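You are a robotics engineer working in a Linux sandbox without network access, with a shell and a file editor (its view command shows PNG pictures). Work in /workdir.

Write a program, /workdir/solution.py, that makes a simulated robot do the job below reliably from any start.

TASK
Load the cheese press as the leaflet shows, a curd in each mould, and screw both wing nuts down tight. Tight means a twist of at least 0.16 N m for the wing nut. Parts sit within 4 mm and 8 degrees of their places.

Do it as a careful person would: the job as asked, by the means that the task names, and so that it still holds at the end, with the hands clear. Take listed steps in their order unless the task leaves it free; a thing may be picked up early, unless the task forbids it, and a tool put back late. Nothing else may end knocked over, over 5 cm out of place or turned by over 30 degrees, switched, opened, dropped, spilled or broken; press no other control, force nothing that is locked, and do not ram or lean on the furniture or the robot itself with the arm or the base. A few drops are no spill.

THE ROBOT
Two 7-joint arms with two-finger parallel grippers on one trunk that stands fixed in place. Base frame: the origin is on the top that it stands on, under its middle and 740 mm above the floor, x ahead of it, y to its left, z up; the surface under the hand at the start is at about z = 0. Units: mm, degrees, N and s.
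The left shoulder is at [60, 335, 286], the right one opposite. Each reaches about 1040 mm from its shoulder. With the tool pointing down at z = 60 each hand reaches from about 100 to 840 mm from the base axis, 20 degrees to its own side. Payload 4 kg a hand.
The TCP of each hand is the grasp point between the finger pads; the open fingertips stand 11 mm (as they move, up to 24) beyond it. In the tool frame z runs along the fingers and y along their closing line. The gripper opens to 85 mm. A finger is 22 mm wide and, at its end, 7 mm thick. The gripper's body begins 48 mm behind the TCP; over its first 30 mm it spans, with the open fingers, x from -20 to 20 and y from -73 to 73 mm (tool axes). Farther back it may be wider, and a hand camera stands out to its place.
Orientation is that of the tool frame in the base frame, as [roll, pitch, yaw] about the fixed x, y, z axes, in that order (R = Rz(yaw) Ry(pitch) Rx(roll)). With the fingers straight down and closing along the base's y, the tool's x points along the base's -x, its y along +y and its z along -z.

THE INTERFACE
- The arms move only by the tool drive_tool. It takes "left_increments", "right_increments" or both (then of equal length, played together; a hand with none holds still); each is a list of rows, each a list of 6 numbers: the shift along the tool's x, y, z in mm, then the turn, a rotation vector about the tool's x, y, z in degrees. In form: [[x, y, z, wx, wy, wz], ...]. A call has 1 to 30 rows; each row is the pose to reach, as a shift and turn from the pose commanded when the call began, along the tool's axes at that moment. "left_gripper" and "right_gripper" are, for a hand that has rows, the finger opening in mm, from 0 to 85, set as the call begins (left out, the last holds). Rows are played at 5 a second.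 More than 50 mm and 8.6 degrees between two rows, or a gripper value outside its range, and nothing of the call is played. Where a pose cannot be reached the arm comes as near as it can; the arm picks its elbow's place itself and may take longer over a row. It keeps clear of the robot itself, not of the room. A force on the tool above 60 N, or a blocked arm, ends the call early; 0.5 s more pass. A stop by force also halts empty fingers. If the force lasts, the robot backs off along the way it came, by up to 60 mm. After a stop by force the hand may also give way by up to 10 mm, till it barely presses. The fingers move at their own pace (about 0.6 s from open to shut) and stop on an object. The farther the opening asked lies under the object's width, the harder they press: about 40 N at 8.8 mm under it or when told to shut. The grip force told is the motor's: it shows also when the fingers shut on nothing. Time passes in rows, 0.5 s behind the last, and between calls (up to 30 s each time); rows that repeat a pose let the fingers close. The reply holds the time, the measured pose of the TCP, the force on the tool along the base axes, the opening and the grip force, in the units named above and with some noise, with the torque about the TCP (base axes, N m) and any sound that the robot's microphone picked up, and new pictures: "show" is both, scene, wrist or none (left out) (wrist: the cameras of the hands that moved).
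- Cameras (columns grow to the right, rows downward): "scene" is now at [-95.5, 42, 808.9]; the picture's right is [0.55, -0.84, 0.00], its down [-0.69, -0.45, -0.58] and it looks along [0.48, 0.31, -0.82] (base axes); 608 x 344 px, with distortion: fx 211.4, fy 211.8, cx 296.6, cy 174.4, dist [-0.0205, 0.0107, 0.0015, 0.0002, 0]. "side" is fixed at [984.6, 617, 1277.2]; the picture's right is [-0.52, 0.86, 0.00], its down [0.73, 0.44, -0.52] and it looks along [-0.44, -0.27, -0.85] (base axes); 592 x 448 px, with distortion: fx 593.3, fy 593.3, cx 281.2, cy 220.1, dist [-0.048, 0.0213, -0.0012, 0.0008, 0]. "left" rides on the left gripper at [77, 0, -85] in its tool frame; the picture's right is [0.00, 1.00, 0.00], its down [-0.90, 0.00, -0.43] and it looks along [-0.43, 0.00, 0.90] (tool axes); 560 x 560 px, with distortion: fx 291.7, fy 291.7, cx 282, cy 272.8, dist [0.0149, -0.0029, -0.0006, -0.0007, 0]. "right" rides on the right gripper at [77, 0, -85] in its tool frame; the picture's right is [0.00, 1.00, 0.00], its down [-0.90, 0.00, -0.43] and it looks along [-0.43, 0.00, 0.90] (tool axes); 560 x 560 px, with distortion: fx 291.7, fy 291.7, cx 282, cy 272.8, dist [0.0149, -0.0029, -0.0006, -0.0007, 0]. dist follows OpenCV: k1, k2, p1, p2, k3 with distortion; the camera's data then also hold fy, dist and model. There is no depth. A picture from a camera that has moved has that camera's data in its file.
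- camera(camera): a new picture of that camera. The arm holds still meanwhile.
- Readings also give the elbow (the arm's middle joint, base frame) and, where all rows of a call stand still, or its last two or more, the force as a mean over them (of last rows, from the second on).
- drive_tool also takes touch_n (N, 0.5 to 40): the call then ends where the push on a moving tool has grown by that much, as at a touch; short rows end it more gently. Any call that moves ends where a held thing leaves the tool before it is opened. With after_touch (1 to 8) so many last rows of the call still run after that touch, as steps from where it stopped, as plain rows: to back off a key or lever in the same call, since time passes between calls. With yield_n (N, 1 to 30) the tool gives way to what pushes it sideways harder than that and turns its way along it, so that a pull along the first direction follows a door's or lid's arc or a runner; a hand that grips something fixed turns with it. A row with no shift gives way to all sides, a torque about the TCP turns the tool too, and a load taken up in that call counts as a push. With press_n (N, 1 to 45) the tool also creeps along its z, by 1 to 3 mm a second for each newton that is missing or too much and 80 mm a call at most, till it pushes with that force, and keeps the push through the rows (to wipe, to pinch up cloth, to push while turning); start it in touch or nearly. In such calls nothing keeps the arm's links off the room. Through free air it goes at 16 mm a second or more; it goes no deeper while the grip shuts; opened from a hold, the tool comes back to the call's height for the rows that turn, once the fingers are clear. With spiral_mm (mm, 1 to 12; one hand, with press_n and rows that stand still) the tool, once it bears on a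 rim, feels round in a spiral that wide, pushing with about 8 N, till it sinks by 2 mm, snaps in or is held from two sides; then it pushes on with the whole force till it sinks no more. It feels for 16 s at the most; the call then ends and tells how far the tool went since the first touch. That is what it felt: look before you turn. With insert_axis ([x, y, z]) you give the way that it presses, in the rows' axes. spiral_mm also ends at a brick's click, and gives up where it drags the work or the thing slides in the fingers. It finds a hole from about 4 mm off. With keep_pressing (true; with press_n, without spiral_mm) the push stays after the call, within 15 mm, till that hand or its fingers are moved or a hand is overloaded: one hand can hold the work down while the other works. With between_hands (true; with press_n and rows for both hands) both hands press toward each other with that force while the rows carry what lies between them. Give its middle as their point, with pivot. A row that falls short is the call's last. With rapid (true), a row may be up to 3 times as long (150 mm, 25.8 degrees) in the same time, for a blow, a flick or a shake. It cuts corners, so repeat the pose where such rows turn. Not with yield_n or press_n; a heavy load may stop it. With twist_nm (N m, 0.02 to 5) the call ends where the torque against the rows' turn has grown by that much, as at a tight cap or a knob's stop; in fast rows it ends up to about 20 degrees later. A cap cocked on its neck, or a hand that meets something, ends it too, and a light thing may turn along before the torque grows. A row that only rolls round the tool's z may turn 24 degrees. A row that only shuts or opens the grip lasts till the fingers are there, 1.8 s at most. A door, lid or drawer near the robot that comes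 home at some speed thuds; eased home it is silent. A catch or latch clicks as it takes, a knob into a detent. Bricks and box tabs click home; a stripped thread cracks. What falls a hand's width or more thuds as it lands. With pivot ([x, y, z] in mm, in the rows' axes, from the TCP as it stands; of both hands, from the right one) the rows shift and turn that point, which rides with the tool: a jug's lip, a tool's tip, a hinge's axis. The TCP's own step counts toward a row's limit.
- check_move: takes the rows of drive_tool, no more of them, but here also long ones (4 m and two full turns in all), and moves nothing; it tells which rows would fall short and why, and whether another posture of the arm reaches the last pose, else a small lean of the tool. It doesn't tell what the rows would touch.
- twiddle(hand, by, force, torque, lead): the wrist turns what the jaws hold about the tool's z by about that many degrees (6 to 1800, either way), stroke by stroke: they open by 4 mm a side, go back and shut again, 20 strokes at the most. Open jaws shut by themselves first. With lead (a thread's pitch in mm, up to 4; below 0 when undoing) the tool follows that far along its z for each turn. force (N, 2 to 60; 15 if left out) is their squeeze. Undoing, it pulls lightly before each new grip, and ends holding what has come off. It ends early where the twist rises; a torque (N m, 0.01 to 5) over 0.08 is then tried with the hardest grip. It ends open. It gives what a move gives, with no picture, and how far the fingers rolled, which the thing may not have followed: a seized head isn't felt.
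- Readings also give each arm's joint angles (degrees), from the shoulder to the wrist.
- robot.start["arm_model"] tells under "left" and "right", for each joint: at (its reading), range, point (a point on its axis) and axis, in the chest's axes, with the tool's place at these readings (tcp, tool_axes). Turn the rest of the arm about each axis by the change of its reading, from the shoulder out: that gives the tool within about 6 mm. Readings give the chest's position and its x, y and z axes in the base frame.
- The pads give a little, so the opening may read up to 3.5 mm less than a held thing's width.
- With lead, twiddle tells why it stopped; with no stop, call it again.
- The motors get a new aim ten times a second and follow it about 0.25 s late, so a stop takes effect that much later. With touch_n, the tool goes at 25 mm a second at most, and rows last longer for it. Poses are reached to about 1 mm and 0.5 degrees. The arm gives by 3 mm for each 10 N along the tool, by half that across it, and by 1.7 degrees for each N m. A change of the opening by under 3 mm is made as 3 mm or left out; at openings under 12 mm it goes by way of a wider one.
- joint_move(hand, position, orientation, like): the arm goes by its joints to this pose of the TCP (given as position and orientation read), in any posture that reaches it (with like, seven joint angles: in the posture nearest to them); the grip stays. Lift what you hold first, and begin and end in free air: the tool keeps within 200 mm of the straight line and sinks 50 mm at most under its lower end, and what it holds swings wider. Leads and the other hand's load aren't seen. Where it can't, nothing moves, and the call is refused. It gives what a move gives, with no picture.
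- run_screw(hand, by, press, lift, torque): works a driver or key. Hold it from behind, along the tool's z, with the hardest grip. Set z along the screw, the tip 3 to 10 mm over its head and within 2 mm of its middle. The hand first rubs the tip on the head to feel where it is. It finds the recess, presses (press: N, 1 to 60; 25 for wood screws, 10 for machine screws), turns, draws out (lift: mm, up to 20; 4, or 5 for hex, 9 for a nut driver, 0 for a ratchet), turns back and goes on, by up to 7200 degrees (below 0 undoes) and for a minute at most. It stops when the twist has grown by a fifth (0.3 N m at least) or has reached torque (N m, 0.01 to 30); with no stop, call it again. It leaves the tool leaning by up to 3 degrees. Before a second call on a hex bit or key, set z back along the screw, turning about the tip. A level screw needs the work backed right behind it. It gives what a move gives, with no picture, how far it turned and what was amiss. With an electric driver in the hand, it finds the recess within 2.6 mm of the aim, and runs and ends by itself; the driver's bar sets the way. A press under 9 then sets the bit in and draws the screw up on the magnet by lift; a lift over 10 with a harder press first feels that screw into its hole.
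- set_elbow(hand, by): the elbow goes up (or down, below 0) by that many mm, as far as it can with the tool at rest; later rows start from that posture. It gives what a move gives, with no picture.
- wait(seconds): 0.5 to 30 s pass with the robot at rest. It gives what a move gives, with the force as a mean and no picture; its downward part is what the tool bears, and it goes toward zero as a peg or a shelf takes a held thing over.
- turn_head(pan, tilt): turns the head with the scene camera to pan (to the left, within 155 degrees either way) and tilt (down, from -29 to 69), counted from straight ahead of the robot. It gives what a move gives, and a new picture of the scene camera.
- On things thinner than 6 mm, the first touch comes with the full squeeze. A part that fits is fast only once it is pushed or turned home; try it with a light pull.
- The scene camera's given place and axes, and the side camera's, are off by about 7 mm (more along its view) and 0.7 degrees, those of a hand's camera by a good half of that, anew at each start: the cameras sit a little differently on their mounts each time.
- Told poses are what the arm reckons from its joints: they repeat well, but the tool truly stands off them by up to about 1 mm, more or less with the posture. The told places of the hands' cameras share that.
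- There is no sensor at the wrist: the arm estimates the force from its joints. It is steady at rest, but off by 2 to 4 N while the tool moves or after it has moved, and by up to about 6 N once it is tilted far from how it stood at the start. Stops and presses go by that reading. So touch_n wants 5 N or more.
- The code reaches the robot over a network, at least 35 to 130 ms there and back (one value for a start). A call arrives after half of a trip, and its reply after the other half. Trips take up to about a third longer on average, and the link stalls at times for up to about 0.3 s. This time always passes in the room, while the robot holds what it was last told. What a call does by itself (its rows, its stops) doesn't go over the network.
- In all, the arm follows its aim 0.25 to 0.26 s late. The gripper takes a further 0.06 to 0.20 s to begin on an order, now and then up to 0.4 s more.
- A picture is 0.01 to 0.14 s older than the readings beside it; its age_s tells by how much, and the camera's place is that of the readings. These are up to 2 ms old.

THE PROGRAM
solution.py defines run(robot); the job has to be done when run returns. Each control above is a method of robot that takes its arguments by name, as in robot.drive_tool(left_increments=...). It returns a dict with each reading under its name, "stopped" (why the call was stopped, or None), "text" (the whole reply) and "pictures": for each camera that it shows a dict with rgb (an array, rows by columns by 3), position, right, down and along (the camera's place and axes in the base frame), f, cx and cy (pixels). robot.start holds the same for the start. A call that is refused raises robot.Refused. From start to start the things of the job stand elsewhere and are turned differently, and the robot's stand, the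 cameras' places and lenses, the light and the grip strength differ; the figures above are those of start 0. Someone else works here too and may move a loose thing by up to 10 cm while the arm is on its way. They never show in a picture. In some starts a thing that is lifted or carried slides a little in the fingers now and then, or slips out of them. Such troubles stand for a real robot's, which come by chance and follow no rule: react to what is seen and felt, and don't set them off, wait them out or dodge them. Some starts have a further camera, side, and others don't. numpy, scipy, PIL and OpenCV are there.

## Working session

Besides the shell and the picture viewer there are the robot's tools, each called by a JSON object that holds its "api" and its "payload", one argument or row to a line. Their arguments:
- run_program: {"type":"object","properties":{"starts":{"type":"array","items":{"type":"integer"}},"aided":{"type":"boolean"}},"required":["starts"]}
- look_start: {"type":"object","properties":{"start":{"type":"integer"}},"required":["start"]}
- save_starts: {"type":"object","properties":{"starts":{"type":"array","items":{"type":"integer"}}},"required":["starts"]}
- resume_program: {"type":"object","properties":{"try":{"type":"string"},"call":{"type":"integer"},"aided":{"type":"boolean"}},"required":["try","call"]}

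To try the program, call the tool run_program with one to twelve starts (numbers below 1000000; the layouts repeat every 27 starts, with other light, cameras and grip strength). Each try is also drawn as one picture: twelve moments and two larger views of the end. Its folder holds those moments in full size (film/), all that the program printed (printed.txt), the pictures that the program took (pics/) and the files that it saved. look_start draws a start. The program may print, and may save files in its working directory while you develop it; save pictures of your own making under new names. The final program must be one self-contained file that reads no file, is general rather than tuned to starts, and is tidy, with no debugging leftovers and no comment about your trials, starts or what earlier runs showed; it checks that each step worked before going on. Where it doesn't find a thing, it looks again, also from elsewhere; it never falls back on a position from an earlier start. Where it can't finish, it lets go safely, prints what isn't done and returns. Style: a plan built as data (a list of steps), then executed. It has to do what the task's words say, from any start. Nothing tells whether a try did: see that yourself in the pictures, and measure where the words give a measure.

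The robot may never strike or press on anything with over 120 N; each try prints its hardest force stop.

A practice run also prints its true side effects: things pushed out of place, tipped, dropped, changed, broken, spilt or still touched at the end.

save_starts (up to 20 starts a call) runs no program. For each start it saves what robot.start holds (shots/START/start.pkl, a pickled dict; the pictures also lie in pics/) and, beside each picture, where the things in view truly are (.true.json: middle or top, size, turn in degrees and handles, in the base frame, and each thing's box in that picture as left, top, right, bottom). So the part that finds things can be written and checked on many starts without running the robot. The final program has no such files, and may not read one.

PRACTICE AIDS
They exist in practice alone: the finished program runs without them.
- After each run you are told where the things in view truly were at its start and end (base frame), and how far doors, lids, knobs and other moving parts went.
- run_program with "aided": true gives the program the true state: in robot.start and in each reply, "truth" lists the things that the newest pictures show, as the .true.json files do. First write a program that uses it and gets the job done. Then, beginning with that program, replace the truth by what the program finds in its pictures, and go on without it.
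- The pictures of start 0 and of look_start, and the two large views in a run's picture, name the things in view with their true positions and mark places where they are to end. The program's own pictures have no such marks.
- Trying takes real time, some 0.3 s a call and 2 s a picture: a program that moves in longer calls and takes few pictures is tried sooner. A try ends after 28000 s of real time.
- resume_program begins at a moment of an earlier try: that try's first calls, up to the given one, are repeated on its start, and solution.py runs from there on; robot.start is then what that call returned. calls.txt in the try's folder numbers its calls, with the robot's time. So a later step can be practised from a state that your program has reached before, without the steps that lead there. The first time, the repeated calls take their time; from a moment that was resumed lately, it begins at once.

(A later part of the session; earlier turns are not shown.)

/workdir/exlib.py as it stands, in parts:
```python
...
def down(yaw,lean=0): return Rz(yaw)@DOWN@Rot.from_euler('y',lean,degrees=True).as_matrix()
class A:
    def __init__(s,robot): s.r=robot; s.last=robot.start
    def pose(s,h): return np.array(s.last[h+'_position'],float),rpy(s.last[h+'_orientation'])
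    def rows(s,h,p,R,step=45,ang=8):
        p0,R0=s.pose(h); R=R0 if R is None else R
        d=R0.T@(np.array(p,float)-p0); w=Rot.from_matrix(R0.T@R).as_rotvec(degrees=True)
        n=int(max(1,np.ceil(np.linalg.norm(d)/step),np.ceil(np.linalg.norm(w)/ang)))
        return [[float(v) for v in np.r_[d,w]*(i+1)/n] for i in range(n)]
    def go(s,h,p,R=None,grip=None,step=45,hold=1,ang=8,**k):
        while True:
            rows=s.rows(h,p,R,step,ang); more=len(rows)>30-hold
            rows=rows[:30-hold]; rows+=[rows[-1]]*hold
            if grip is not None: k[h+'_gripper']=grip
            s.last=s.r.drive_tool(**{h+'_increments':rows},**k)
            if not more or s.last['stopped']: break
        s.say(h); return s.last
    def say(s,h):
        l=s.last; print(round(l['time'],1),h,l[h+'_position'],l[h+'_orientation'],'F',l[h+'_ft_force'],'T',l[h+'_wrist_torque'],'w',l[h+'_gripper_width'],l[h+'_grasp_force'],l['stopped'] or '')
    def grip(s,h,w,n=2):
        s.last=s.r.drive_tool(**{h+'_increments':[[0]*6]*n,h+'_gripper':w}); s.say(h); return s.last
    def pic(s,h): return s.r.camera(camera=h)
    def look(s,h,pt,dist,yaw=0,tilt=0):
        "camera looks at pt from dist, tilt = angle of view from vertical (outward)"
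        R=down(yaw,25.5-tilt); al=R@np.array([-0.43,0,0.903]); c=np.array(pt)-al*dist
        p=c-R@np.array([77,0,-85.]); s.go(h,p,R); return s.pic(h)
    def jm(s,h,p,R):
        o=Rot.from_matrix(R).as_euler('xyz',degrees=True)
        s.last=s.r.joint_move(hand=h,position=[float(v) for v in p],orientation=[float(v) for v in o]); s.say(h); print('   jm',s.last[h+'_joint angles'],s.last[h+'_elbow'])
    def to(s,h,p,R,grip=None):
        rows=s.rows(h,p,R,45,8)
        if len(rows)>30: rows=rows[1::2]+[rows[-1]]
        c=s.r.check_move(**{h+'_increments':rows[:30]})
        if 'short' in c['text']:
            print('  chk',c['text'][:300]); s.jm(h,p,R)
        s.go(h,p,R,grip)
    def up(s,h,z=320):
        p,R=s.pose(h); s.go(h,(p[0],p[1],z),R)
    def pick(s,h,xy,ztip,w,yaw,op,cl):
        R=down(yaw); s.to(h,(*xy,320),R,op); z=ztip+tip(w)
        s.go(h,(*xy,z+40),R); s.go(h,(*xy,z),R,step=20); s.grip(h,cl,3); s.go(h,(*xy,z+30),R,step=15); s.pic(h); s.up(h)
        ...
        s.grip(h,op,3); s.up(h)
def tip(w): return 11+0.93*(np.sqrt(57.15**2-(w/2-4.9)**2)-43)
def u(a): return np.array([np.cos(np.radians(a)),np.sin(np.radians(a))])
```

{"api": "run_program", "payload": {
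  "starts": [1],
  "aided": true
}}

```text
start 1: the program ran to its end; ended at 113 s after 72 calls; force stops 0; side effects: none; picture: runs/006_start1/film.png
truly, at the start (base frame, mm): cheese press base middle [315.0, -86.0, 109.0], turned -99.0 degrees; whey tray middle [134.0, 163.0, 10.0], turned -109.0 degrees; pressing bar middle [226.0, -404.0, 10.0], turned -99.0 degrees; cheese mould middle [285.0, 444.0, 35.0], turned 37.0 degrees; fresh curd middle [413.0, 177.0, 27.0], turned -156.0 degrees; cheese follower middle [406.0, 434.0, 22.0], turned -20.0 degrees; coil spring middle [358.0, -315.0, 20.0], turned -120.0 degrees; thick washer middle [148.0, -190.0, 4.0], turned -13.0 degrees; cheese mould middle [456.0, -1.0, 35.0], turned 14.0 degrees; fresh curd middle [531.0, -89.0, 27.0], turned 27.0 degrees; cheese follower middle [613.0, 6.0, 22.0], turned 99.0 degrees; coil spring middle [276.0, -525.0, 9.0], turned -29.0 degrees; thick washer middle [162.0, -258.0, 4.0], turned 14.0 degrees; wing nut middle [419.0, -305.0, 10.0], turned -133.0 degrees; wing nut middle [419.0, -221.0, 10.0], turned -111.0 degrees; leaflet middle [562.0, -422.0, 133.0], turned -98.0 degrees
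truly, at the end (base frame, mm): cheese press base middle [315.0, -86.0, 109.0], turned -99.0 degrees; whey tray middle [316.0, -86.0, 49.0], turned -99.0 degrees; pressing bar middle [226.0, -404.0, 10.0], turned -99.0 degrees; cheese mould middle [300.0, 472.0, 35.0], turned 58.0 degrees; fresh curd middle [413.0, 176.0, 27.0], turned -156.0 degrees; cheese follower middle [406.0, 434.0, 22.0], turned -20.0 degrees; coil spring middle [358.0, -315.0, 20.0], turned -120.0 degrees; thick washer middle [148.0, -190.0, 4.0], turned -13.0 degrees; cheese mould middle [320.0, -47.0, 77.0], turned 96.0 degrees; fresh curd middle [531.0, -89.0, 27.0], turned 27.0 degrees; cheese follower middle [613.0, 6.0, 22.0], turned 99.0 degrees; coil spring middle [276.0, -525.0, 9.0], turned -29.0 degrees; thick washer middle [162.0, -258.0, 4.0], turned 14.0 degrees; wing nut middle [419.0, -305.0, 10.0], turned -133.0 degrees; wing nut middle [419.0, -221.0, 10.0], turned -111.0 degrees; slate board middle [519.0, 194.0, 4.0], turned -98.0 degrees
 [179.8, -0.1, -180.0] F [1.0, -0.4, -1.1] T [0.01, 0.12, -0.02] w 85.1 0.0 
77.5 left [455.6, -1.1, 64.4] [-179.6, 0.2, -180.0] F [0.3, -0.3, -0.5] T [-0.05, 0.04, -0.01] w 85.1 0.0 
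79.7 left [455.6, -1.1, 64.5] [-179.6, 0.2, -180.0] F [0.3, -0.3, -1.0] T [0.0, 0.05, -0.01] w 55.9 19.7 
80.9 left [456.4, -1.4, 94.4] [-180.0, -0.1, -179.9] F [1.0, 0.3, -1.1] T [-0.07, 0.22, 0.0] w 55.9 20.0 
83.0 left [456.2, -1.9, 320.1] [-180.0, -0.2, -180.0] F [0.2, -0.4, -1.7] T [0.0, 0.14, 0.02] w 55.9 19.9 
86.1 left [321.6, -46.8, 318.9] [179.9, 0.2, -98.7] F [1.3, 0.6, -1.4] T [-0.09, 0.15, 0.01] w 55.9 19.5 
88.0 left [321.9, -46.6, 121.0] [-179.9, -0.1, -98.8] F [1.0, 0.4, -0.4] T [-0.11, 0.27, -0.07] w 55.9 20.1 
89.0 left [321.2, -46.5, 121.2] [-179.9, -0.1, -99.3] F [0.2, -0.3, -0.8] T [0.09, 0.16, 0.04] w 55.9 19.2 
91.1 left [321.6, -47.0, 108.9] [-179.9, -0.1, -99.3] F [0.8, 0.2, 0.3] T [0.03, 0.1, 0.06] w 55.9 19.6 stopped in row 7 (left hand): the force on the tool changed by as much as was asked; the commanded pose now lies on the row's line, as far along as the tool got
   tip z 89.69739910266307 expected 77
92.5 left [321.6, -47.1, 108.9] [-179.8, -0.1, -99.3] F [0.9, -0.2, -0.4] T [0.03, 0.14, 0.04] w 75.6 0.0 
94.4 left [322.1, -47.3, 319.9] [-179.8, -0.1, -99.3] F [0.5, 0.2, -1.1] T [-0.12, 0.1, 0.08] w 75.6 0.1 
97.5 left [411.8, 176.8, 321.4] [179.7, 0.1, -179.7] F [0.3, 0.5, -0.4] T [-0.13, 0.17, -0.01] w 85.1 0.1 
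99.5 left [412.0, 176.4, 60.6] [179.9, -0.1, 179.9] F [1.1, 0.6, 0.3] T [-0.11, 0.15, 0.09] w 85.1 0.1 
101.1 left [412.2, 176.5, 60.8] [179.9, -0.1, -180.0] F [1.1, 0.6, 0.4] T [-0.13, 0.15, 0.1] w 54.3 0.2 
102.3 left [412.2, 176.5, 60.7] [179.9, -0.1, -180.0] F [1.1, 0.4, 0.2] T [-0.11, 0.16, 0.1] w 51.3 0.0 
103.5 left [412.2, 176.5, 60.7] [179.9, -0.1, -180.0] F [1.0, 0.6, 0.4] T [-0.11, 0.14, 0.1] w 48.3 0.1 
105.0 left [412.2, 176.5, 60.7] [180.0, -0.1, -180.0] F [1.1, 0.5, 0.2] T [-0.1, 0.16, 0.1] w 54.3 0.1 
106.4 left [412.2, 176.5, 60.6] [179.9, -0.1, 179.9] F [1.1, 0.6, 0.3] T [-0.12, 0.14, 0.1] w 47.5 0.3 
107.8 left [412.2, 176.5, 60.6] [179.9, -0.1, -180.0] F [1.2, 0.4, 0.4] T [-0.09, 0.18, 0.12] w 54.3 0.1 
109.2 left [412.2, 176.5, 60.5] [179.9, -0.1, 179.9] F [1.2, 0.5, 0.3] T [-0.11, 0.15, 0.1] w 47.5 0.7 
110.6 left [412.2, 176.5, 60.5] [179.9, -0.1, 179.9] F [1.3, 0.6, 0.2] T [-0.12, 0.19, 0.1] w 54.3 0.0 
112.6 left [412.6, 177.0, 320.2] [180.0, -0.1, 179.9] F [1.4, -0.1, -1.2] T [-0.04, 0.23, -0.12] w 54.3 0.0
```

```bash
cd /workdir; cut -c1-260 runs/006_start1/printed.txt | head -52 | sed 's/ T \[[^]]*\]//; s/the commanded pose.*//'; sed -n 1,3p runs/006_start1/calls.txt | cut -c1-200
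```

```text
3.4 left [349.4, 480.2, 350.3] [-179.9, 0.1, 180.0] F [1.3, 0.0, 0.0] w 85.1 0.0 
6.0 right [330.1, -600.7, 320.1] [-180.0, 0.1, 179.9] F [1.4, 1.7, 0.3] w 85.1 0.0 
8.3 right [329.3, -599.1, 44.4] [-180.0, 0.1, 180.0] F [0.3, -0.3, -0.5] w 85.1 0.0 
11.7 right [329.8, -599.9, 10.9] [-180.0, 0.1, 179.9] F [1.1, -0.3, -0.1] w 85.1 0.3 stopped in row 14 (right hand): the force on the tool changed by as much as was asked; 
tip 85 11.036345402122334
12.7 right [329.7, -600.4, 44.7] [179.9, -0.4, -179.6] F [0.3, 1.4, 0.7] w 47.9 0.0 
15.3 right [330.1, -600.6, 21.2] [179.9, -0.1, -179.9] F [0.8, 0.4, 1.7] w 47.9 0.1 stopped in row 10 (right hand): the force on the tool changed by as much as was asked; 
tip 48 21.1033646429345
16.3 right [330.0, -599.4, 45.0] [-179.9, -0.1, 179.7] F [0.7, -0.6, 0.0] w 19.4 0.1 
18.9 right [329.9, -599.6, 24.0] [180.0, -0.1, 179.7] F [0.7, 0.4, 0.5] w 19.4 0.0 stopped in row 10 (right hand): the force on the tool changed by as much as was asked; 
tip 19 23.98705226086102
21.1 right [329.1, -599.2, 320.1] [-179.8, 0.2, -179.8] F [-1.5, -0.6, -2.2] w 19.4 0.0 
26.6 right [177.2, 148.9, 321.1] [-179.9, -0.1, -109.1] F [1.0, -0.7, 0.9] w 23.9 0.0 
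28.6 right [175.6, 149.1, 69.1] [179.7, 0.2, -109.1] F [0.8, -0.2, 1.7] w 23.9 0.2 
30.0 right [175.4, 149.2, 29.2] [-179.7, 0.2, -109.1] F [3.1, -1.4, 2.5] w 23.9 0.0 
31.6 right [175.5, 149.2, 29.3] [-179.8, 0.2, -109.1] F [3.6, -1.4, 5.1] w 2.7 36.7 
32.8 right [175.8, 148.3, 59.3] [179.9, 0.0, -109.1] F [1.0, -1.6, -3.1] w 2.7 36.1 
34.9 right [175.5, 149.7, 320.1] [180.0, 0.0, -109.1] F [1.3, 0.2, -2.3] w 2.7 36.0 
37.4 right [360.1, -93.0, 319.9] [179.9, -0.2, -98.8] F [0.3, -1.5, -2.4] w 2.7 36.1 
39.4 right [357.8, -91.8, 83.2] [179.9, -0.2, -98.8] F [1.4, -1.1, -1.9] w 2.7 36.0 
40.5 right [358.5, -93.1, 84.9] [-179.9, 0.3, -99.3] F [-0.4, -1.2, -2.3] w 2.7 36.5 
42.6 right [359.1, -92.7, 71.0] [-180.0, 0.3, -99.3] F [0.8, -0.7, -0.8] w 2.7 36.1 stopped in row 7 (right hand): the force on the tool changed by as much as was asked; 
   tip z 46.96440032163709 expected 35
44.2 right [359.1, -92.8, 71.1] [-179.9, 0.3, -99.3] F [-0.5, -1.2, -0.3] w 20.1 0.1 
46.2 right [358.9, -92.3, 320.2] [-179.9, 0.1, -98.8] F [1.7, 1.1, 0.6] w 20.1 0.1 
48.2 right [340.8, -306.7, 335.5] [-179.7, 0.3, -99.3] F [2.2, 0.8, -0.2] w 20.1 0.1 
49.5 left [284.5, 444.3, 320.0] [-180.0, 0.1, 180.0] F [1.4, 0.1, -0.7] w 85.1 0.0 
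51.3 left [284.6, 443.2, 104.1] [-179.9, 0.0, 180.0] F [1.0, 0.9, -0.6] w 85.1 0.0 
52.5 left [285.2, 445.0, 64.1] [-179.9, 0.0, 180.0] F [0.1, 0.5, 0.9] w 85.1 0.1 
54.1 left [285.2, 445.1, 64.3] [-179.9, 0.1, 180.0] F [1.1, -0.1, 1.1] w 57.8 24.3 
55.4 left [285.5, 444.0, 93.9] [179.8, -0.3, 179.9] F [0.2, -0.8, -2.0] w 57.8 23.5 
57.7 left [284.8, 443.5, 320.3] [179.8, -0.3, 179.9] F [0.6, 0.5, -0.7] w 52.4 0.0 stopped in row 7 (left hand): the held thing left the tool; 
61.8 left [308.4, -126.0, 319.8] [-179.8, 0.0, 81.1] F [0.6, 0.5, -0.5] w 52.4 0.1 
63.6 left [310.0, -125.6, 121.3] [-179.9, 0.0, 81.1] F [0.3, 0.4, -0.6] w 52.4 0.0 
64.6 left [308.6, -124.9, 121.4] [179.8, 0.1, 80.8] F [0.5, 0.7, -1.4] w 52.4 0.1 
67.6 left [308.5, -125.2, 90.3] [179.8, 0.1, 80.8] F [0.8, -0.1, 0.1] w 52.4 0.0 
   tip z 71.09739910266308 expected 77
69.0 left [308.5, -125.2, 90.3] [179.8, 0.1, 80.8] F [0.6, 0.0, 0.0] w 75.6 0.1 
71.0 left [309.0, -126.2, 320.4] [179.8, 0.1, 80.8] F [1.1, -1.0, -1.2] w 75.6 0.0 
74.5 left [455.6, -0.5, 319.9] [179.8, -0.1, -180.0] F [0.9, -0.5, -0.1] w 85.1 0.1 
76.3 left [456.0, -1.0, 104.0] [179.8, -0.1, -180.0] F [1.0, -0.4, -1.1] w 85.1 0.0 
77.5 left [455.6, -1.1, 64.4] [-179.6, 0.2, -180.0] F [0.3, -0.3, -0.5] w 85.1 0.0 
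79.7 left [455.6, -1.1, 64.5] [-179.6, 0.2, -180.0] F [0.3, -0.3, -1.0] w 55.9 19.7 
80.9 left [456.4, -1.4, 94.4] [-180.0, -0.1, -179.9] F [1.0, 0.3, -1.1] w 55.9 20.0 
83.0 left [456.2, -1.9, 320.1] [-180.0, -0.2, -180.0] F [0.2, -0.4, -1.7] w 55.9 19.9 
86.1 left [321.6, -46.8, 318.9] [179.9, 0.2, -98.7] F [1.3, 0.6, -1.4] w 55.9 19.5 
88.0 left [321.9, -46.6, 121.0] [-179.9, -0.1, -98.8] F [1.0, 0.4, -0.4] w 55.9 20.1 
89.0 left [321.2, -46.5, 121.2] [-179.9, -0.1, -99.3] F [0.2, -0.3, -0.8] w 55.9 19.2 
91.1 left [321.6, -47.0, 108.9] [-179.9, -0.1, -99.3] F [0.8, 0.2, 0.3] w 55.9 19.6 stopped in row 7 (left hand): the force on the tool changed by as much as was asked; 
   tip z 89.69739910266307 expected 77
92.5 left [321.6, -47.1, 108.9] [-179.8, -0.1, -99.3] F [0.9, -0.2, -0.4] w 75.6 0.0 
94.4 left [322.1, -47.3, 319.9] [-179.8, -0.1, -99.3] F [0.5, 0.2, -1.1] w 75.6 0.1 
1 3.4 s drive_tool
2 3.5 s check_move
3 6.0 s drive_tool
```

View /workdir/runs/006_start1/film.png

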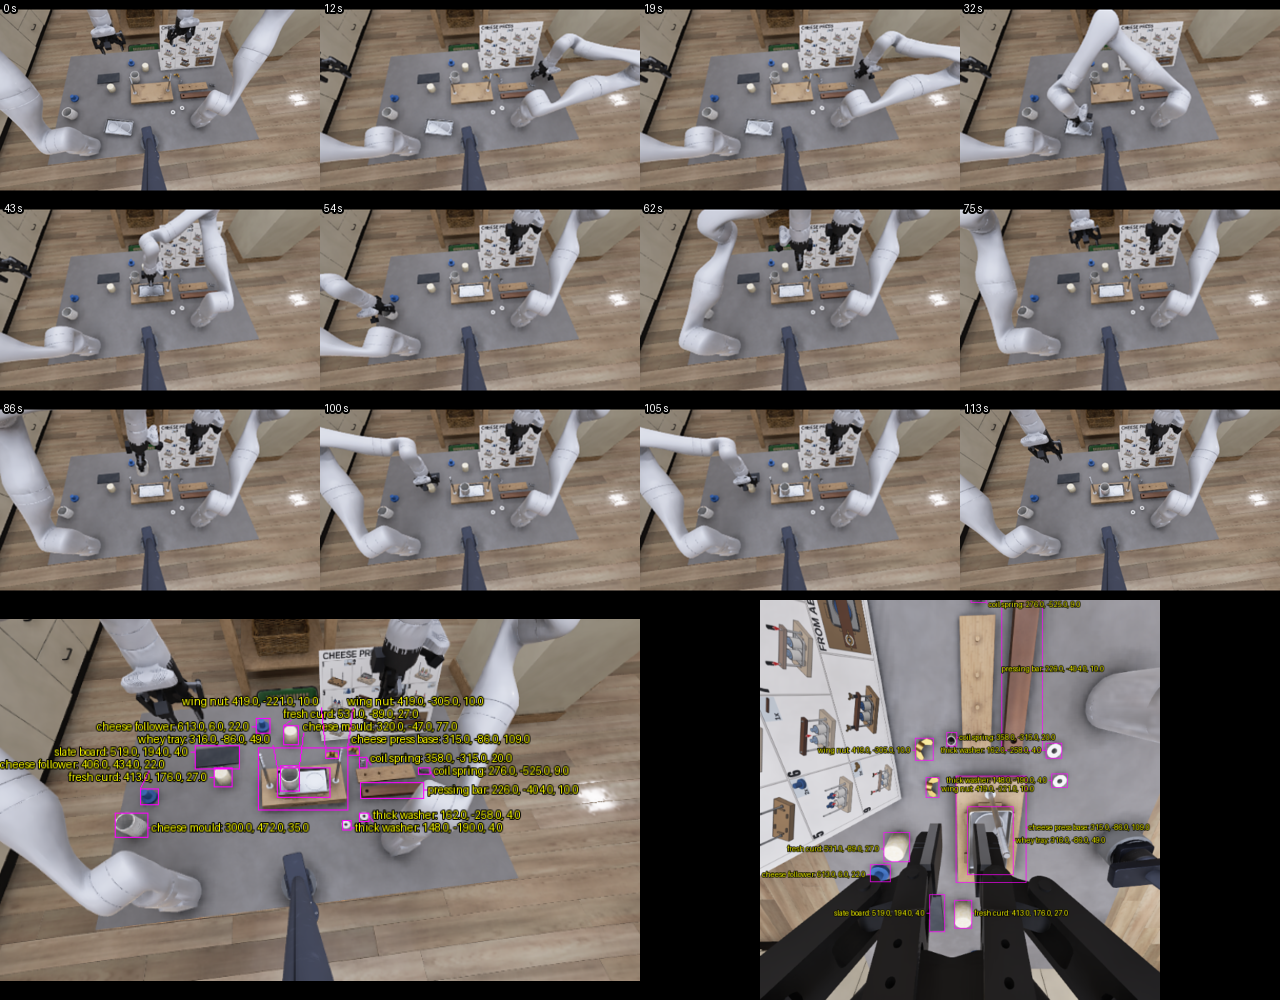

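```bash
cd /workdir; cat > e1.py <<'E'
def run(robot):
    a=A(robot); L,R='left','right'
    a.go(L,(413,177,200),down(0))
    def d(rows,**k):
        a.last=robot.drive_tool(left_increments=rows,**k); l=a.last; print(len(rows),rows[-1],l['left_position'],l['left_orientation'],l['left_ft_force'])
    Z=[0]*6
    d([Z]);d([Z]*3)
    for v in ([20,0,0],[-20,0,0],[20,0,0],[-20,0,0],[0,20,0],[0,-20,0],[0,0,20],[0,0,20],[0,0,-40],[1,0,0],[1,0,0],[1,0,0],[-1,0,0],[-1,0,0],[-1,0,0],[0,.5,0],[0,.5,0],[0,-.5,0],[0,-.5,0]):
        d([v+[0,0,0]]*2)
    for i in range(3): d([[0,0,k*2+2,0,0,0] for k in range(5)])
    a.go(L,(413,177,40+tip(48)),down(0),grip=70);a.go(L,(413,177,40+tip(48)),down(0))
    for w in (46.5,54,46,54,45.5,54,45,54,44.5,54,44,54): a.grip(L,w,3)
    a.up(L)
E
cat exlib.py e1.py > solution.py
```

```text
(no output)
```

{"api": "run_program", "payload": {
  "starts": [1]
}}

```text
start 1: the program ran to its end; ended at 50 s after 40 calls; force stops 0; side effects: none; picture: runs/007_start1/film.png
truly, at the start (base frame, mm): cheese press base middle [315.0, -86.0, 109.0], turned -99.0 degrees; whey tray middle [134.0, 163.0, 10.0], turned -109.0 degrees; pressing bar middle [226.0, -404.0, 10.0], turned -99.0 degrees; cheese mould middle [285.0, 444.0, 35.0], turned 37.0 degrees; fresh curd middle [413.0, 177.0, 27.0], turned -156.0 degrees; cheese follower middle [406.0, 434.0, 22.0], turned -20.0 degrees; coil spring middle [358.0, -315.0, 20.0], turned -120.0 degrees; thick washer middle [148.0, -190.0, 4.0], turned -13.0 degrees; cheese mould middle [456.0, -1.0, 35.0], turned 14.0 degrees; fresh curd middle [531.0, -89.0, 27.0], turned 27.0 degrees; cheese follower middle [613.0, 6.0, 22.0], turned 99.0 degrees; coil spring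 middle [276.0, -525.0, 9.0], turned -29.0 degrees; thick washer middle [162.0, -258.0, 4.0], turned 14.0 degrees; wing nut middle [419.0, -305.0, 10.0], turned -133.0 degrees; wing nut middle [419.0, -221.0, 10.0], turned -111.0 degrees; leaflet middle [562.0, -422.0, 133.0], turned -98.0 degrees
truly, at the end (base frame, mm): cheese press base middle [315.0, -86.0, 109.0], turned -99.0 degrees; whey tray middle [134.0, 163.0, 10.0], turned -109.0 degrees; pressing bar middle [226.0, -404.0, 10.0], turned -99.0 degrees; cheese mould middle [285.0, 444.0, 35.0], turned 37.0 degrees; fresh curd middle [413.0, 177.0, 27.0], turned -154.0 degrees; cheese follower middle [406.0, 434.0, 22.0], turned -20.0 degrees; coil spring middle [358.0, -315.0, 20.0], turned -120.0 degrees; thick washer middle [148.0, -190.0, 4.0], turned -13.0 degrees; cheese mould middle [456.0, -1.0, 35.0], turned 14.0 degrees; fresh curd middle [531.0, -89.0, 27.0], turned 27.0 degrees; cheese follower middle [613.0, 6.0, 22.0], turned 99.0 degrees; coil spring middle [276.0, -525.0, 9.0], turned -29.0 degrees; thick washer middle [162.0, -258.0, 4.0], turned 14.0 degrees; wing nut middle [419.0, -305.0, 10.0], turned -133.0 degrees; wing nut middle [419.0, -221.0, 10.0], turned -111.0 degrees; leaflet middle [562.0, -422.0, 133.0], turned -98.0 degrees
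0.8, -0.6, -0.9]
2 [1, 0, 0, 0, 0, 0] [410.2, 177.2, 200.1] [-179.9, 0.1, 180.0] [1.1, -0.6, -0.1]
2 [-1, 0, 0, 0, 0, 0] [410.2, 177.2, 200.1] [-179.9, 0.1, 180.0] [1.0, -0.2, -0.1]
2 [-1, 0, 0, 0, 0, 0] [411.9, 176.9, 200.0] [-179.9, 0.1, 180.0] [0.4, -1.9, -0.5]
2 [-1, 0, 0, 0, 0, 0] [413.0, 176.8, 199.8] [-179.9, 0.1, 180.0] [1.5, -1.7, -0.8]
2 [0, 0.5, 0, 0, 0, 0] [413.3, 177.7, 199.7] [-179.9, 0.1, 180.0] [0.8, -1.0, -0.9]
2 [0, 0.5, 0, 0, 0, 0] [413.2, 177.6, 199.7] [-179.9, 0.1, 180.0] [0.8, -0.9, -0.9]
2 [0, -0.5, 0, 0, 0, 0] [413.2, 177.6, 199.7] [-179.9, 0.1, 180.0] [0.6, -0.9, -0.8]
2 [0, -0.5, 0, 0, 0, 0] [412.9, 176.7, 199.7] [-179.9, 0.1, 180.0] [0.3, 0.1, -0.5]
5 [0, 0, 10, 0, 0, 0] [413.0, 176.6, 189.9] [-179.9, 0.0, 180.0] [0.7, -0.2, -0.5]
5 [0, 0, 10, 0, 0, 0] [413.1, 177.3, 180.0] [-179.9, 0.1, 180.0] [1.2, 0.2, -0.3]
5 [0, 0, 10, 0, 0, 0] [412.8, 176.9, 169.8] [-179.9, 0.0, 180.0] [0.2, -0.3, -0.5]
29.2 left [412.8, 177.3, 60.6] [-179.9, 0.0, 180.0] F [1.0, 0.0, -0.5] T [0.0, 0.16, 0.13] w 70.3 0.1 
30.2 left [412.8, 177.4, 62.3] [-179.9, 0.0, 180.0] F [0.8, -0.7, -1.1] T [0.03, 0.13, 0.03] w 70.3 0.1 
31.8 left [413.2, 176.4, 62.0] [179.8, 0.1, -180.0] F [1.4, -0.1, 0.2] T [-0.02, 0.25, -0.07] w 46.4 0.6 
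33.2 left [413.2, 176.4, 62.0] [179.8, 0.1, -180.0] F [1.3, 0.0, -0.1] T [0.02, 0.29, -0.07] w 54.3 0.1 
34.6 left [413.3, 176.8, 62.2] [179.8, 0.1, -180.0] F [1.4, -0.2, -0.1] T [0.09, 0.24, 0.06] w 44.8 2.2 
36.0 left [413.3, 176.8, 62.2] [179.8, 0.1, -180.0] F [1.2, -0.1, -0.7] T [0.1, 0.24, 0.06] w 54.7 0.0 
37.5 left [413.3, 176.8, 62.3] [179.8, 0.1, -180.0] F [1.1, -0.1, -0.6] T [0.1, 0.22, 0.07] w 46.0 1.5 
38.9 left [413.3, 176.8, 62.3] [179.8, 0.1, -180.0] F [1.3, -0.1, -0.7] T [0.09, 0.26, 0.08] w 54.0 0.0 
40.3 left [413.2, 176.8, 62.4] [179.8, 0.1, -179.9] F [1.2, 0.1, -0.3] T [0.1, 0.25, 0.06] w 45.2 1.1 
41.7 left [413.2, 176.8, 62.4] [179.8, 0.1, -179.9] F [1.2, 0.0, -0.9] T [0.08, 0.23, 0.06] w 54.3 0.0 
43.1 left [413.3, 176.8, 62.6] [179.8, 0.1, -179.9] F [1.1, -0.1, -0.4] T [0.07, 0.23, 0.06] w 44.8 1.6 
44.7 left [413.4, 176.7, 62.2] [179.8, 0.1, -179.9] F [0.2, 0.2, -0.6] T [0.01, 0.1, -0.1] w 54.7 0.1 
46.1 left [413.4, 176.7, 62.4] [179.8, 0.1, -179.9] F [0.2, 0.0, 0.1] T [0.03, 0.11, -0.1] w 44.1 2.0 
47.5 left [413.3, 176.7, 62.4] [179.8, 0.1, -179.9] F [0.2, 0.1, -0.4] T [0.0, 0.11, -0.09] w 54.0 0.1 
49.6 left [413.7, 176.9, 319.5] [179.8, 0.2, -179.9] F [0.2, -0.1, -0.6] T [-0.02, 0.03, -0.07] w 54.0 0.1
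```

```bash
cd /workdir; head -15 runs/007_start1/printed.txt
```

```text
1.6 left [412.8, 177.0, 200.1] [-179.9, 0.1, 180.0] F [1.9, -0.2, -0.1] T [-0.06, 0.36, -0.14] w 85.1 0.0 
1 [0, 0, 0, 0, 0, 0] [412.8, 177.0, 199.9] [-179.9, 0.1, 180.0] [1.8, -0.3, -0.5]
3 [0, 0, 0, 0, 0, 0] [412.8, 177.0, 199.9] [-179.9, 0.1, 180.0] [1.8, -0.3, -0.3]
2 [20, 0, 0, 0, 0, 0] [392.7, 177.0, 199.7] [-179.9, 0.1, 180.0] [0.8, 0.2, -0.8]
2 [-20, 0, 0, 0, 0, 0] [413.0, 176.9, 199.7] [-179.9, 0.0, 180.0] [0.7, -0.7, -0.8]
2 [20, 0, 0, 0, 0, 0] [392.4, 176.7, 199.7] [-179.9, 0.1, 180.0] [1.3, 0.0, -0.9]
2 [-20, 0, 0, 0, 0, 0] [412.8, 176.4, 199.7] [-179.9, 0.0, 180.0] [0.4, -0.5, 0.2]
2 [0, 20, 0, 0, 0, 0] [412.3, 197.2, 199.7] [-179.9, 0.1, 180.0] [1.1, -1.6, 0.5]
2 [0, -20, 0, 0, 0, 0] [412.3, 176.3, 199.8] [-179.9, 0.1, 180.0] [1.5, -0.4, 0.3]
2 [0, 0, 20, 0, 0, 0] [412.5, 176.9, 180.0] [-179.9, 0.0, 180.0] [0.2, -0.9, -0.4]
2 [0, 0, 20, 0, 0, 0] [412.2, 176.6, 160.1] [-179.9, 0.0, 180.0] [1.3, 0.1, 0.0]
2 [0, 0, -40, 0, 0, 0] [412.3, 176.7, 199.9] [-179.9, 0.1, 180.0] [1.3, 0.1, -1.0]
2 [1, 0, 0, 0, 0, 0] [412.3, 176.7, 199.8] [-179.9, 0.1, 180.0] [1.2, 0.0, -0.9]
2 [1, 0, 0, 0, 0, 0] [411.4, 177.1, 199.9] [-179.9, 0.1, 180.0] [0.8, -0.6, -0.9]
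2 [1, 0, 0, 0, 0, 0] [410.2, 177.2, 200.1] [-179.9, 0.1, 180.0] [1.1, -0.6, -0.1]
```

```bash
cd /workdir; python3 - <<'E'
s=open('exlib.py').read()
s=s.replace("def __init__(s,robot): s.r=robot; s.last=robot.start","""def __init__(s,robot):
        s.r=robot; s.last=robot.start; s.cmd={h:s.pose(h) for h in('left','right')}; s.quiet=False
    def settle(s,h,p,R=None,tol=.3):
        for i in range(5):
            e=np.array(p)-s.pose(h)[0]
            if np.linalg.norm(e)<tol: break
            q=s.quiet; s.quiet=True; s.go(h,s.cmd[h][0]+e*.8,R); s.quiet=q
        print('   settled',i,np.round(np.array(p)-s.pose(h)[0],1))
    def truth(s,name,near,cam='side'):
        t=[t for t in s.r.camera(camera=cam)['truth'] if t['name']==name]
        return min(t,key=lambda t:np.linalg.norm(np.array(t['centre'][:2])-near[:2]))""")
s=s.replace("p0,R0=s.pose(h); R=R0","p0,R0=s.cmd[h]; R=R0")
s=s.replace("            if not more or","""            p0,R0=s.cmd[h]; s.cmd[h]=s.pose(h) if s.last['stopped'] else (p0+R0@rows[-1][:3],R0@Rot.from_rotvec(rows[-1][3:],degrees=True).as_matrix())
            if not more or""")
s=s.replace("l=s.last; print(","l=s.last\n        if not s.quiet or l['stopped']: print(").replace("l['stopped'] or '')","(l['stopped'] or '')[:110])")
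s=s.replace("s.say(h); print('   jm'","s.cmd[h]=s.pose(h); s.say(h); print('   jm'")
s=s.replace("p,R=s.pose(h); s.go(h,(p[0]","p,R=s.cmd[h]; s.go(h,(p[0]")
i=s.index("    def pick");j=s.index("def tip(")
s=s[:i]+'''    def pick(s,h,name,xy,ztip,w,yaw,op,cl,off=(0,0)):
        for i in range(3):
            s.quiet=True
            R=down(yaw); s.to(h,(*xy,320),R,op); z=ztip+tip(w)
            t=s.truth(name,np.array(xy),h); xy=t['centre'][:2]; q=np.array(xy)+off; print('PICK',name,t['centre'],t['tilt'])
            s.go(h,(*q,z+40),R); s.go(h,(*q,z),R,step=20); s.settle(h,(*q,z),tol=.5); s.quiet=False; s.grip(h,cl,3); s.go(h,(*q,z+30),R,step=15); s.up(h)
            if not s.last['stopped']: break
    def place(s,h,xy,ztip,w,yaw,op,z0=25,touch=6):
        s.quiet=True
        R=down(yaw); s.to(h,(*xy,320),R); z=ztip+tip(w)
        s.go(h,(*xy,z+z0),R); s.settle(h,(*xy,z+z0)); s.pic(h); c=s.cmd[h][0]
        s.quiet=False
        if touch: s.go(h,(*c[:2],z-6),R,step=4,touch_n=touch,hold=0)
        else: s.go(h,(*c[:2],z),R,step=8)
        print('   tip z',round(s.last[h+'_position'][2]-tip(w),1),'expected',ztip)
        s.quiet=True; s.grip(h,op,3); s.up(h); s.quiet=False
'''+s[j:]
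open('exlib.py','w').write(s)
E
cat > e1.py <<'E'
def run(robot):
    a=A(robot); B=np.array([315.3,-86.]); by=-99
    L,R='left','right'
    a.go(L,(350,480,350),down(0))
    a.pick(R,'whey tray',(134,163),7,2,71,24,0,44*u(-19))
    a.place(R,B+44*u(-9),46,2,81,20)
    a.go(R,(330,-480,350),None)
    S=[(B+40*u(by),-99),(B-40*u(by),81)]
    for xy,(s,y) in zip([(285,444),(456,-1)],S):
        a.pick(L,'cheese mould',xy,45,58,0,85,50); a.place(L,s,42+45,58,y,75)
    for xy,(s,y),cl in zip([(413,177),(531,-89)],S,(42,39)):
        a.pick(L,'fresh curd',xy,41,46,0,75,cl); a.place(L,s,114,46,y,60,z0=45,touch=0)
    for xy,(s,y) in zip([(406,434),(613,6)],S):
        a.pick(L,'cheese follower',xy,24,24,0,60,12); a.place(L,s,96+24,24,y,45,z0=22)
    a.go(L,(350,480,350),None)
    a.pick(R,'pressing bar',(226,-404),4,36,81,60,20)
    a.place(R,B,144,36,81,55,z0=85)
    a.look(R,(*B,150),250,0,45)
E
cat exlib.py e1.py > solution.py
```

```text
(no output)
```

{"api": "run_program", "payload": {
  "starts": [1],
  "aided": true
}}

```text
start 1: the program ran to its end; ended at 275 s after 197 calls; force stops 0; side effects: none; picture: runs/008_start1/film.png
truly, at the start (base frame, mm): cheese press base middle [315.0, -86.0, 109.0], turned -99.0 degrees; whey tray middle [134.0, 163.0, 10.0], turned -109.0 degrees; pressing bar middle [226.0, -404.0, 10.0], turned -99.0 degrees; cheese mould middle [285.0, 444.0, 35.0], turned 37.0 degrees; fresh curd middle [413.0, 177.0, 27.0], turned -156.0 degrees; cheese follower middle [406.0, 434.0, 22.0], turned -20.0 degrees; coil spring middle [358.0, -315.0, 20.0], turned -120.0 degrees; thick washer middle [148.0, -190.0, 4.0], turned -13.0 degrees; cheese mould middle [456.0, -1.0, 35.0], turned 14.0 degrees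; fresh curd middle [531.0, -89.0, 27.0], turned 27.0 degrees; cheese follower middle [613.0, 6.0, 22.0], turned 99.0 degrees; coil spring middle [276.0, -525.0, 9.0], turned -29.0 degrees; thick washer middle [162.0, -258.0, 4.0], turned 14.0 degrees; wing nut middle [419.0, -305.0, 10.0], turned -133.0 degrees; wing nut middle [419.0, -221.0, 10.0], turned -111.0 degrees; leaflet middle [562.0, -422.0, 133.0], turned -98.0 degrees
truly, at the end (base frame, mm): cheese press base middle [381.0, 333.0, 109.0], turned -121.0 degrees; whey tray middle [381.0, 332.0, 45.0], turned -121.0 degrees; pressing bar middle [226.0, -404.0, 10.0], turned -99.0 degrees; cheese mould middle [353.0, 277.0, 83.0], turned -71.0 degrees; fresh curd middle [353.0, 278.0, 79.0], turned 96.0 degrees; cheese follower middle [344.0, 253.0, 121.0], turned -136.0 degrees; coil spring middle [358.0, -315.0, 20.0], turned -120.0 degrees; thick washer middle [148.0, -190.0, 4.0], turned -13.0 degrees; cheese mould middle [371.0, 349.0, 76.0], turned 93.0 degrees; fresh curd middle [374.0, 350.0, 73.0], turned 101.0 degrees; cheese follower middle [329.0, 338.0, 88.0], turned 130.0 degrees; coil spring middle [276.0, -525.0, 9.0], turned -29.0 degrees; thick washer middle [162.0, -258.0, 4.0], turned 14.0 degrees; wing nut middle [419.0, -305.0, 10.0], turned -133.0 degrees; wing nut middle [419.0, -221.0, 10.0], turned -111.0 degrees; peg board middle [300.0, -387.0, 12.0], turned -98.0 degrees
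[-180.0, 0.1, -99.2] F [0.5, -0.2, -1.4] T [0.04, 0.14, -0.04] w 40.3 5.7 
   tip z 113.8 expected 114
PICK cheese follower [406.0, 434.0, 22.0] 0
   settled 2 [-0.3 -0.2 -0.1]
179.8 left [406.3, 434.2, 47.8] [-179.9, -0.2, 180.0] F [0.7, -0.4, -0.5] T [-0.02, 0.14, -0.01] w 23.6 40.8 
181.0 left [405.7, 434.1, 77.9] [-179.9, -0.2, 180.0] F [1.2, -0.1, -0.8] T [0.02, 0.25, -0.17] w 23.6 41.3 
183.0 left [405.5, 434.1, 320.2] [-179.9, -0.1, 180.0] F [0.0, -0.3, -2.5] T [0.05, 0.06, -0.04] w 23.6 40.7 
   settled 4 [-0.6 -0.2  0.2]
195.8 left [308.8, -125.9, 143.7] [-179.9, 0.0, 81.1] F [0.0, -0.3, -0.3] T [0.08, 0.06, 0.01] w 23.6 41.0 stopped in row 7 (left hand): the force on the tool changed by as much as was asked; the commanded pose now li
   tip z 120.0 expected 120
PICK cheese follower [613.0, 6.0, 22.0] 0
   settled 0 [ 0.   0.1 -0.1]
207.6 left [613.4, 6.1, 47.6] [180.0, 0.1, 179.9] F [0.7, -0.1, 0.0] T [0.13, 0.25, 0.02] w 23.6 39.7 
208.8 left [612.9, 5.5, 77.3] [180.0, 0.1, 179.9] F [0.8, -0.2, -1.0] T [0.02, 0.25, 0.03] w 23.6 39.9 
210.9 left [612.8, 5.8, 320.1] [180.0, 0.2, 179.9] F [0.4, -0.7, -0.3] T [0.06, 0.2, -0.12] w 23.6 40.3 
   settled 4 [-0.  -0.5  0.2]
223.0 left [320.9, -46.4, 148.8] [-179.8, 0.0, -99.1] F [0.2, -0.5, -1.8] T [0.19, 0.14, 0.11] w 23.2 39.8 stopped in row 7 (left hand): the force on the tool changed by as much as was asked; the commanded pose now li
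   tip z 125.1 expected 120
230.3 left [351.5, 479.4, 349.9] [-179.9, 0.0, -99.1] F [1.7, 0.2, -1.7] T [-0.06, 0.4, 0.01] w 44.8 0.0 
PICK pressing bar [226.0, -404.0, 10.0] 0
   settled 4 [ -19.1 -160.   -45.7]
241.3 right [245.1, -244.0, 72.3] [178.6, -1.1, -99.1] F [1.5, 0.7, -1.9] T [-0.05, 0.21, 0.01] w 20.1 0.2 
250.8 right [302.8, 283.9, 231.1] [178.6, -0.7, -99.7] F [-0.1, -9.7, 0.3] T [0.39, 0.31, -0.51] w 19.8 0.0 
251.6 right [301.5, 283.6, 234.6] [178.6, -0.5, -99.6] F [-1.1, -7.1, -1.4] T [0.25, 0.38, -0.39] w 19.8 0.1 
  chk right hand would fall short: row 1, 2, 3, 4, 5, 6, 7, 8 (row 1: joint 7 at its end (1 is at the shoulder); short by 40.0 mm and 0.0 degrees; no clear posture reaches the last pose from here)
   jm [-8.1, 49.4, -110.0, 95.7, 46.8, 101.2, 161.3] [370.0, -388.1, 564.0]
   settled 4 [-0.4  0.2  0.2]
268.2 right [314.7, -86.0, 160.3] [180.0, -0.1, -98.6] F [2.5, 0.7, 0.9] T [-0.15, 0.41, -0.09] w 20.1 0.2 
   tip z 137.6 expected 144
274.5 right [240.0, -86.9, 272.6] [179.7, 19.4, 179.9] F [2.7, -0.4, -0.4] T [0.08, 0.49, 0.23] w 54.7 0.0
```

```bash
cd /workdir; sed 's/ T \[[^]]*\]//; s/the commanded pose.*//; s/the force on the tool changed.*/touch/' runs/008_start1/printed.txt | cut -c1-200 | grep -v "\] \[.*320\." | head -45; awk '$2>221 && $2<242' runs/008_start1/calls.txt | tr '\n' ';'
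```

```text
4.0 left [350.5, 478.7, 350.1] [-180.0, 0.0, 180.0] F [1.8, -0.4, -0.2] w 85.1 0.0 
PICK whey tray [134.0, 163.0, 10.0] 0
   settled 0 [-0.3  0.3  0.2]
12.5 right [175.6, 148.7, 31.0] [-180.0, 0.0, -108.9] F [-0.9, 0.1, -0.8] w 2.7 36.4 
13.7 right [175.7, 148.7, 61.1] [-179.8, 0.0, -108.9] F [0.6, -0.2, -1.5] w 2.7 35.9 
15.8 right [174.9, 148.0, 320.7] [-179.8, 0.0, -108.9] F [1.2, -0.7, -2.4] w 2.7 36.8 
   settled 4 [-0.4 -0.4 -0.2]
27.3 right [359.0, -92.3, 72.8] [180.0, 0.2, -99.1] F [-0.2, -0.5, -2.8] w 2.7 36.6 stopped in row 8 (right hand): touch
   tip z 48.8 expected 46
32.7 right [342.9, -303.7, 336.0] [-179.9, 0.3, -99.1] F [0.8, -1.2, -0.8] w 20.1 0.0 
PICK cheese mould [285.0, 444.0, 35.0] 0
   settled 4 [ 0.4 -0.9 -0.2]
45.1 left [284.6, 444.9, 64.4] [-179.9, 0.1, 180.0] F [1.8, 0.0, -1.0] w 57.8 32.0 
46.5 left [285.2, 443.2, 94.6] [-179.9, 0.1, 180.0] F [0.7, -0.8, -1.7] w 57.8 31.6 
48.5 left [285.1, 443.6, 320.1] [-179.9, 0.0, 180.0] F [0.7, 0.1, -1.5] w 57.8 32.3 
   settled 4 [ 0.  -0.  -0.2]
61.2 left [309.6, -125.5, 103.5] [-180.0, 0.1, 81.2] F [0.7, -0.4, 0.2] w 57.8 32.4 stopped in row 8 (left hand): touch
   tip z 84.3 expected 87
PICK cheese mould [456.0, -1.0, 35.0] 0
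   settled 0 [ 0.2  0.2 -0.4]
73.2 left [455.8, -1.2, 64.7] [180.0, 0.1, 179.8] F [0.9, -0.3, -0.1] w 55.9 24.0 
74.6 left [456.3, -1.3, 94.8] [180.0, 0.1, 179.8] F [0.6, -0.4, -1.2] w 55.9 24.3 
76.6 left [455.5, -1.5, 320.6] [180.0, 0.1, 179.8] F [0.7, 0.8, -1.4] w 55.9 23.8 
   settled 4 [-0.6  0.3  0.2]
89.3 left [322.1, -46.9, 103.6] [-180.0, 0.1, -99.4] F [0.7, 0.4, 0.1] w 55.9 24.8 stopped in row 8 (left hand): touch
   tip z 84.4 expected 87
PICK fresh curd [413.0, 177.0, 27.0] 0
   settled 4 [-0.4  0.2  0.3]
106.3 left [413.3, 176.8, 63.1] [-180.0, 0.1, -179.7] F [1.0, -0.7, -1.0] w 43.3 3.6 
107.5 left [411.9, 177.2, 92.1] [-180.0, 0.1, -179.7] F [0.9, -0.6, -2.8] w 42.9 2.6 
109.5 left [411.1, 177.9, 320.1] [-180.0, 0.1, -179.7] F [1.7, -0.5, -1.6] w 42.9 2.7 
   settled 4 [-0.2  0.1  0. ]
121.1 left [308.9, -125.9, 134.5] [-179.9, 0.1, 81.4] F [0.4, 0.6, -1.0] w 42.9 2.4 
   tip z 113.1 expected 114
PICK fresh curd [531.0, -89.0, 27.0] 0
   settled 4 [-0.4  0.8  0.3]
138.0 left [531.4, -90.1, 62.9] [-179.9, -0.1, -179.9] F [1.1, -2.1, 1.6] w 40.3 6.1 
139.2 left [530.4, -87.7, 91.7] [180.0, -0.1, -179.8] F [1.9, -0.2, -2.4] w 40.3 6.1 
140.7 left [530.7, -88.5, 240.2] [-179.9, -0.1, -179.9] F [0.6, 0.9, -0.8] w 38.8 0.1 stopped in row 4 (left hand): the held thing left the tool; 
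PICK fresh curd [530.0, -88.0, 27.0] 0
   settled 2 [-0.4 -0.2  0.1]
149.3 left [530.8, -88.4, 63.3] [-179.9, -0.1, -179.9] F [1.5, -0.5, 2.1] w 40.3 5.6 
150.5 left [529.5, -88.1, 92.5] [-179.9, -0.1, -179.9] F [1.3, 0.2, -1.0] w 40.3 5.7 
152.5 left [529.0, -87.7, 320.2] [180.0, -0.1, -179.9] F [0.9, -0.7, -2.0] w 40.3 6.0 
   settled 4 [-0.2  0.3  0.2]
165 223.0 s drive_tool;166 224.7 s drive_tool;167 226.3 s drive_tool;168 230.3 s drive_tool;169 230.4 s check_move;170 231.8 s drive_tool;171 231.9 s camera;172 234.8 s drive_tool;173 235.7 s drive_tool;174 236.5 s drive_tool;175 237.3 s drive_tool;176 238.1 s drive_tool;177 238.9 s drive_tool;178 239.7 s drive_tool;179 241.3 s drive_tool;
```

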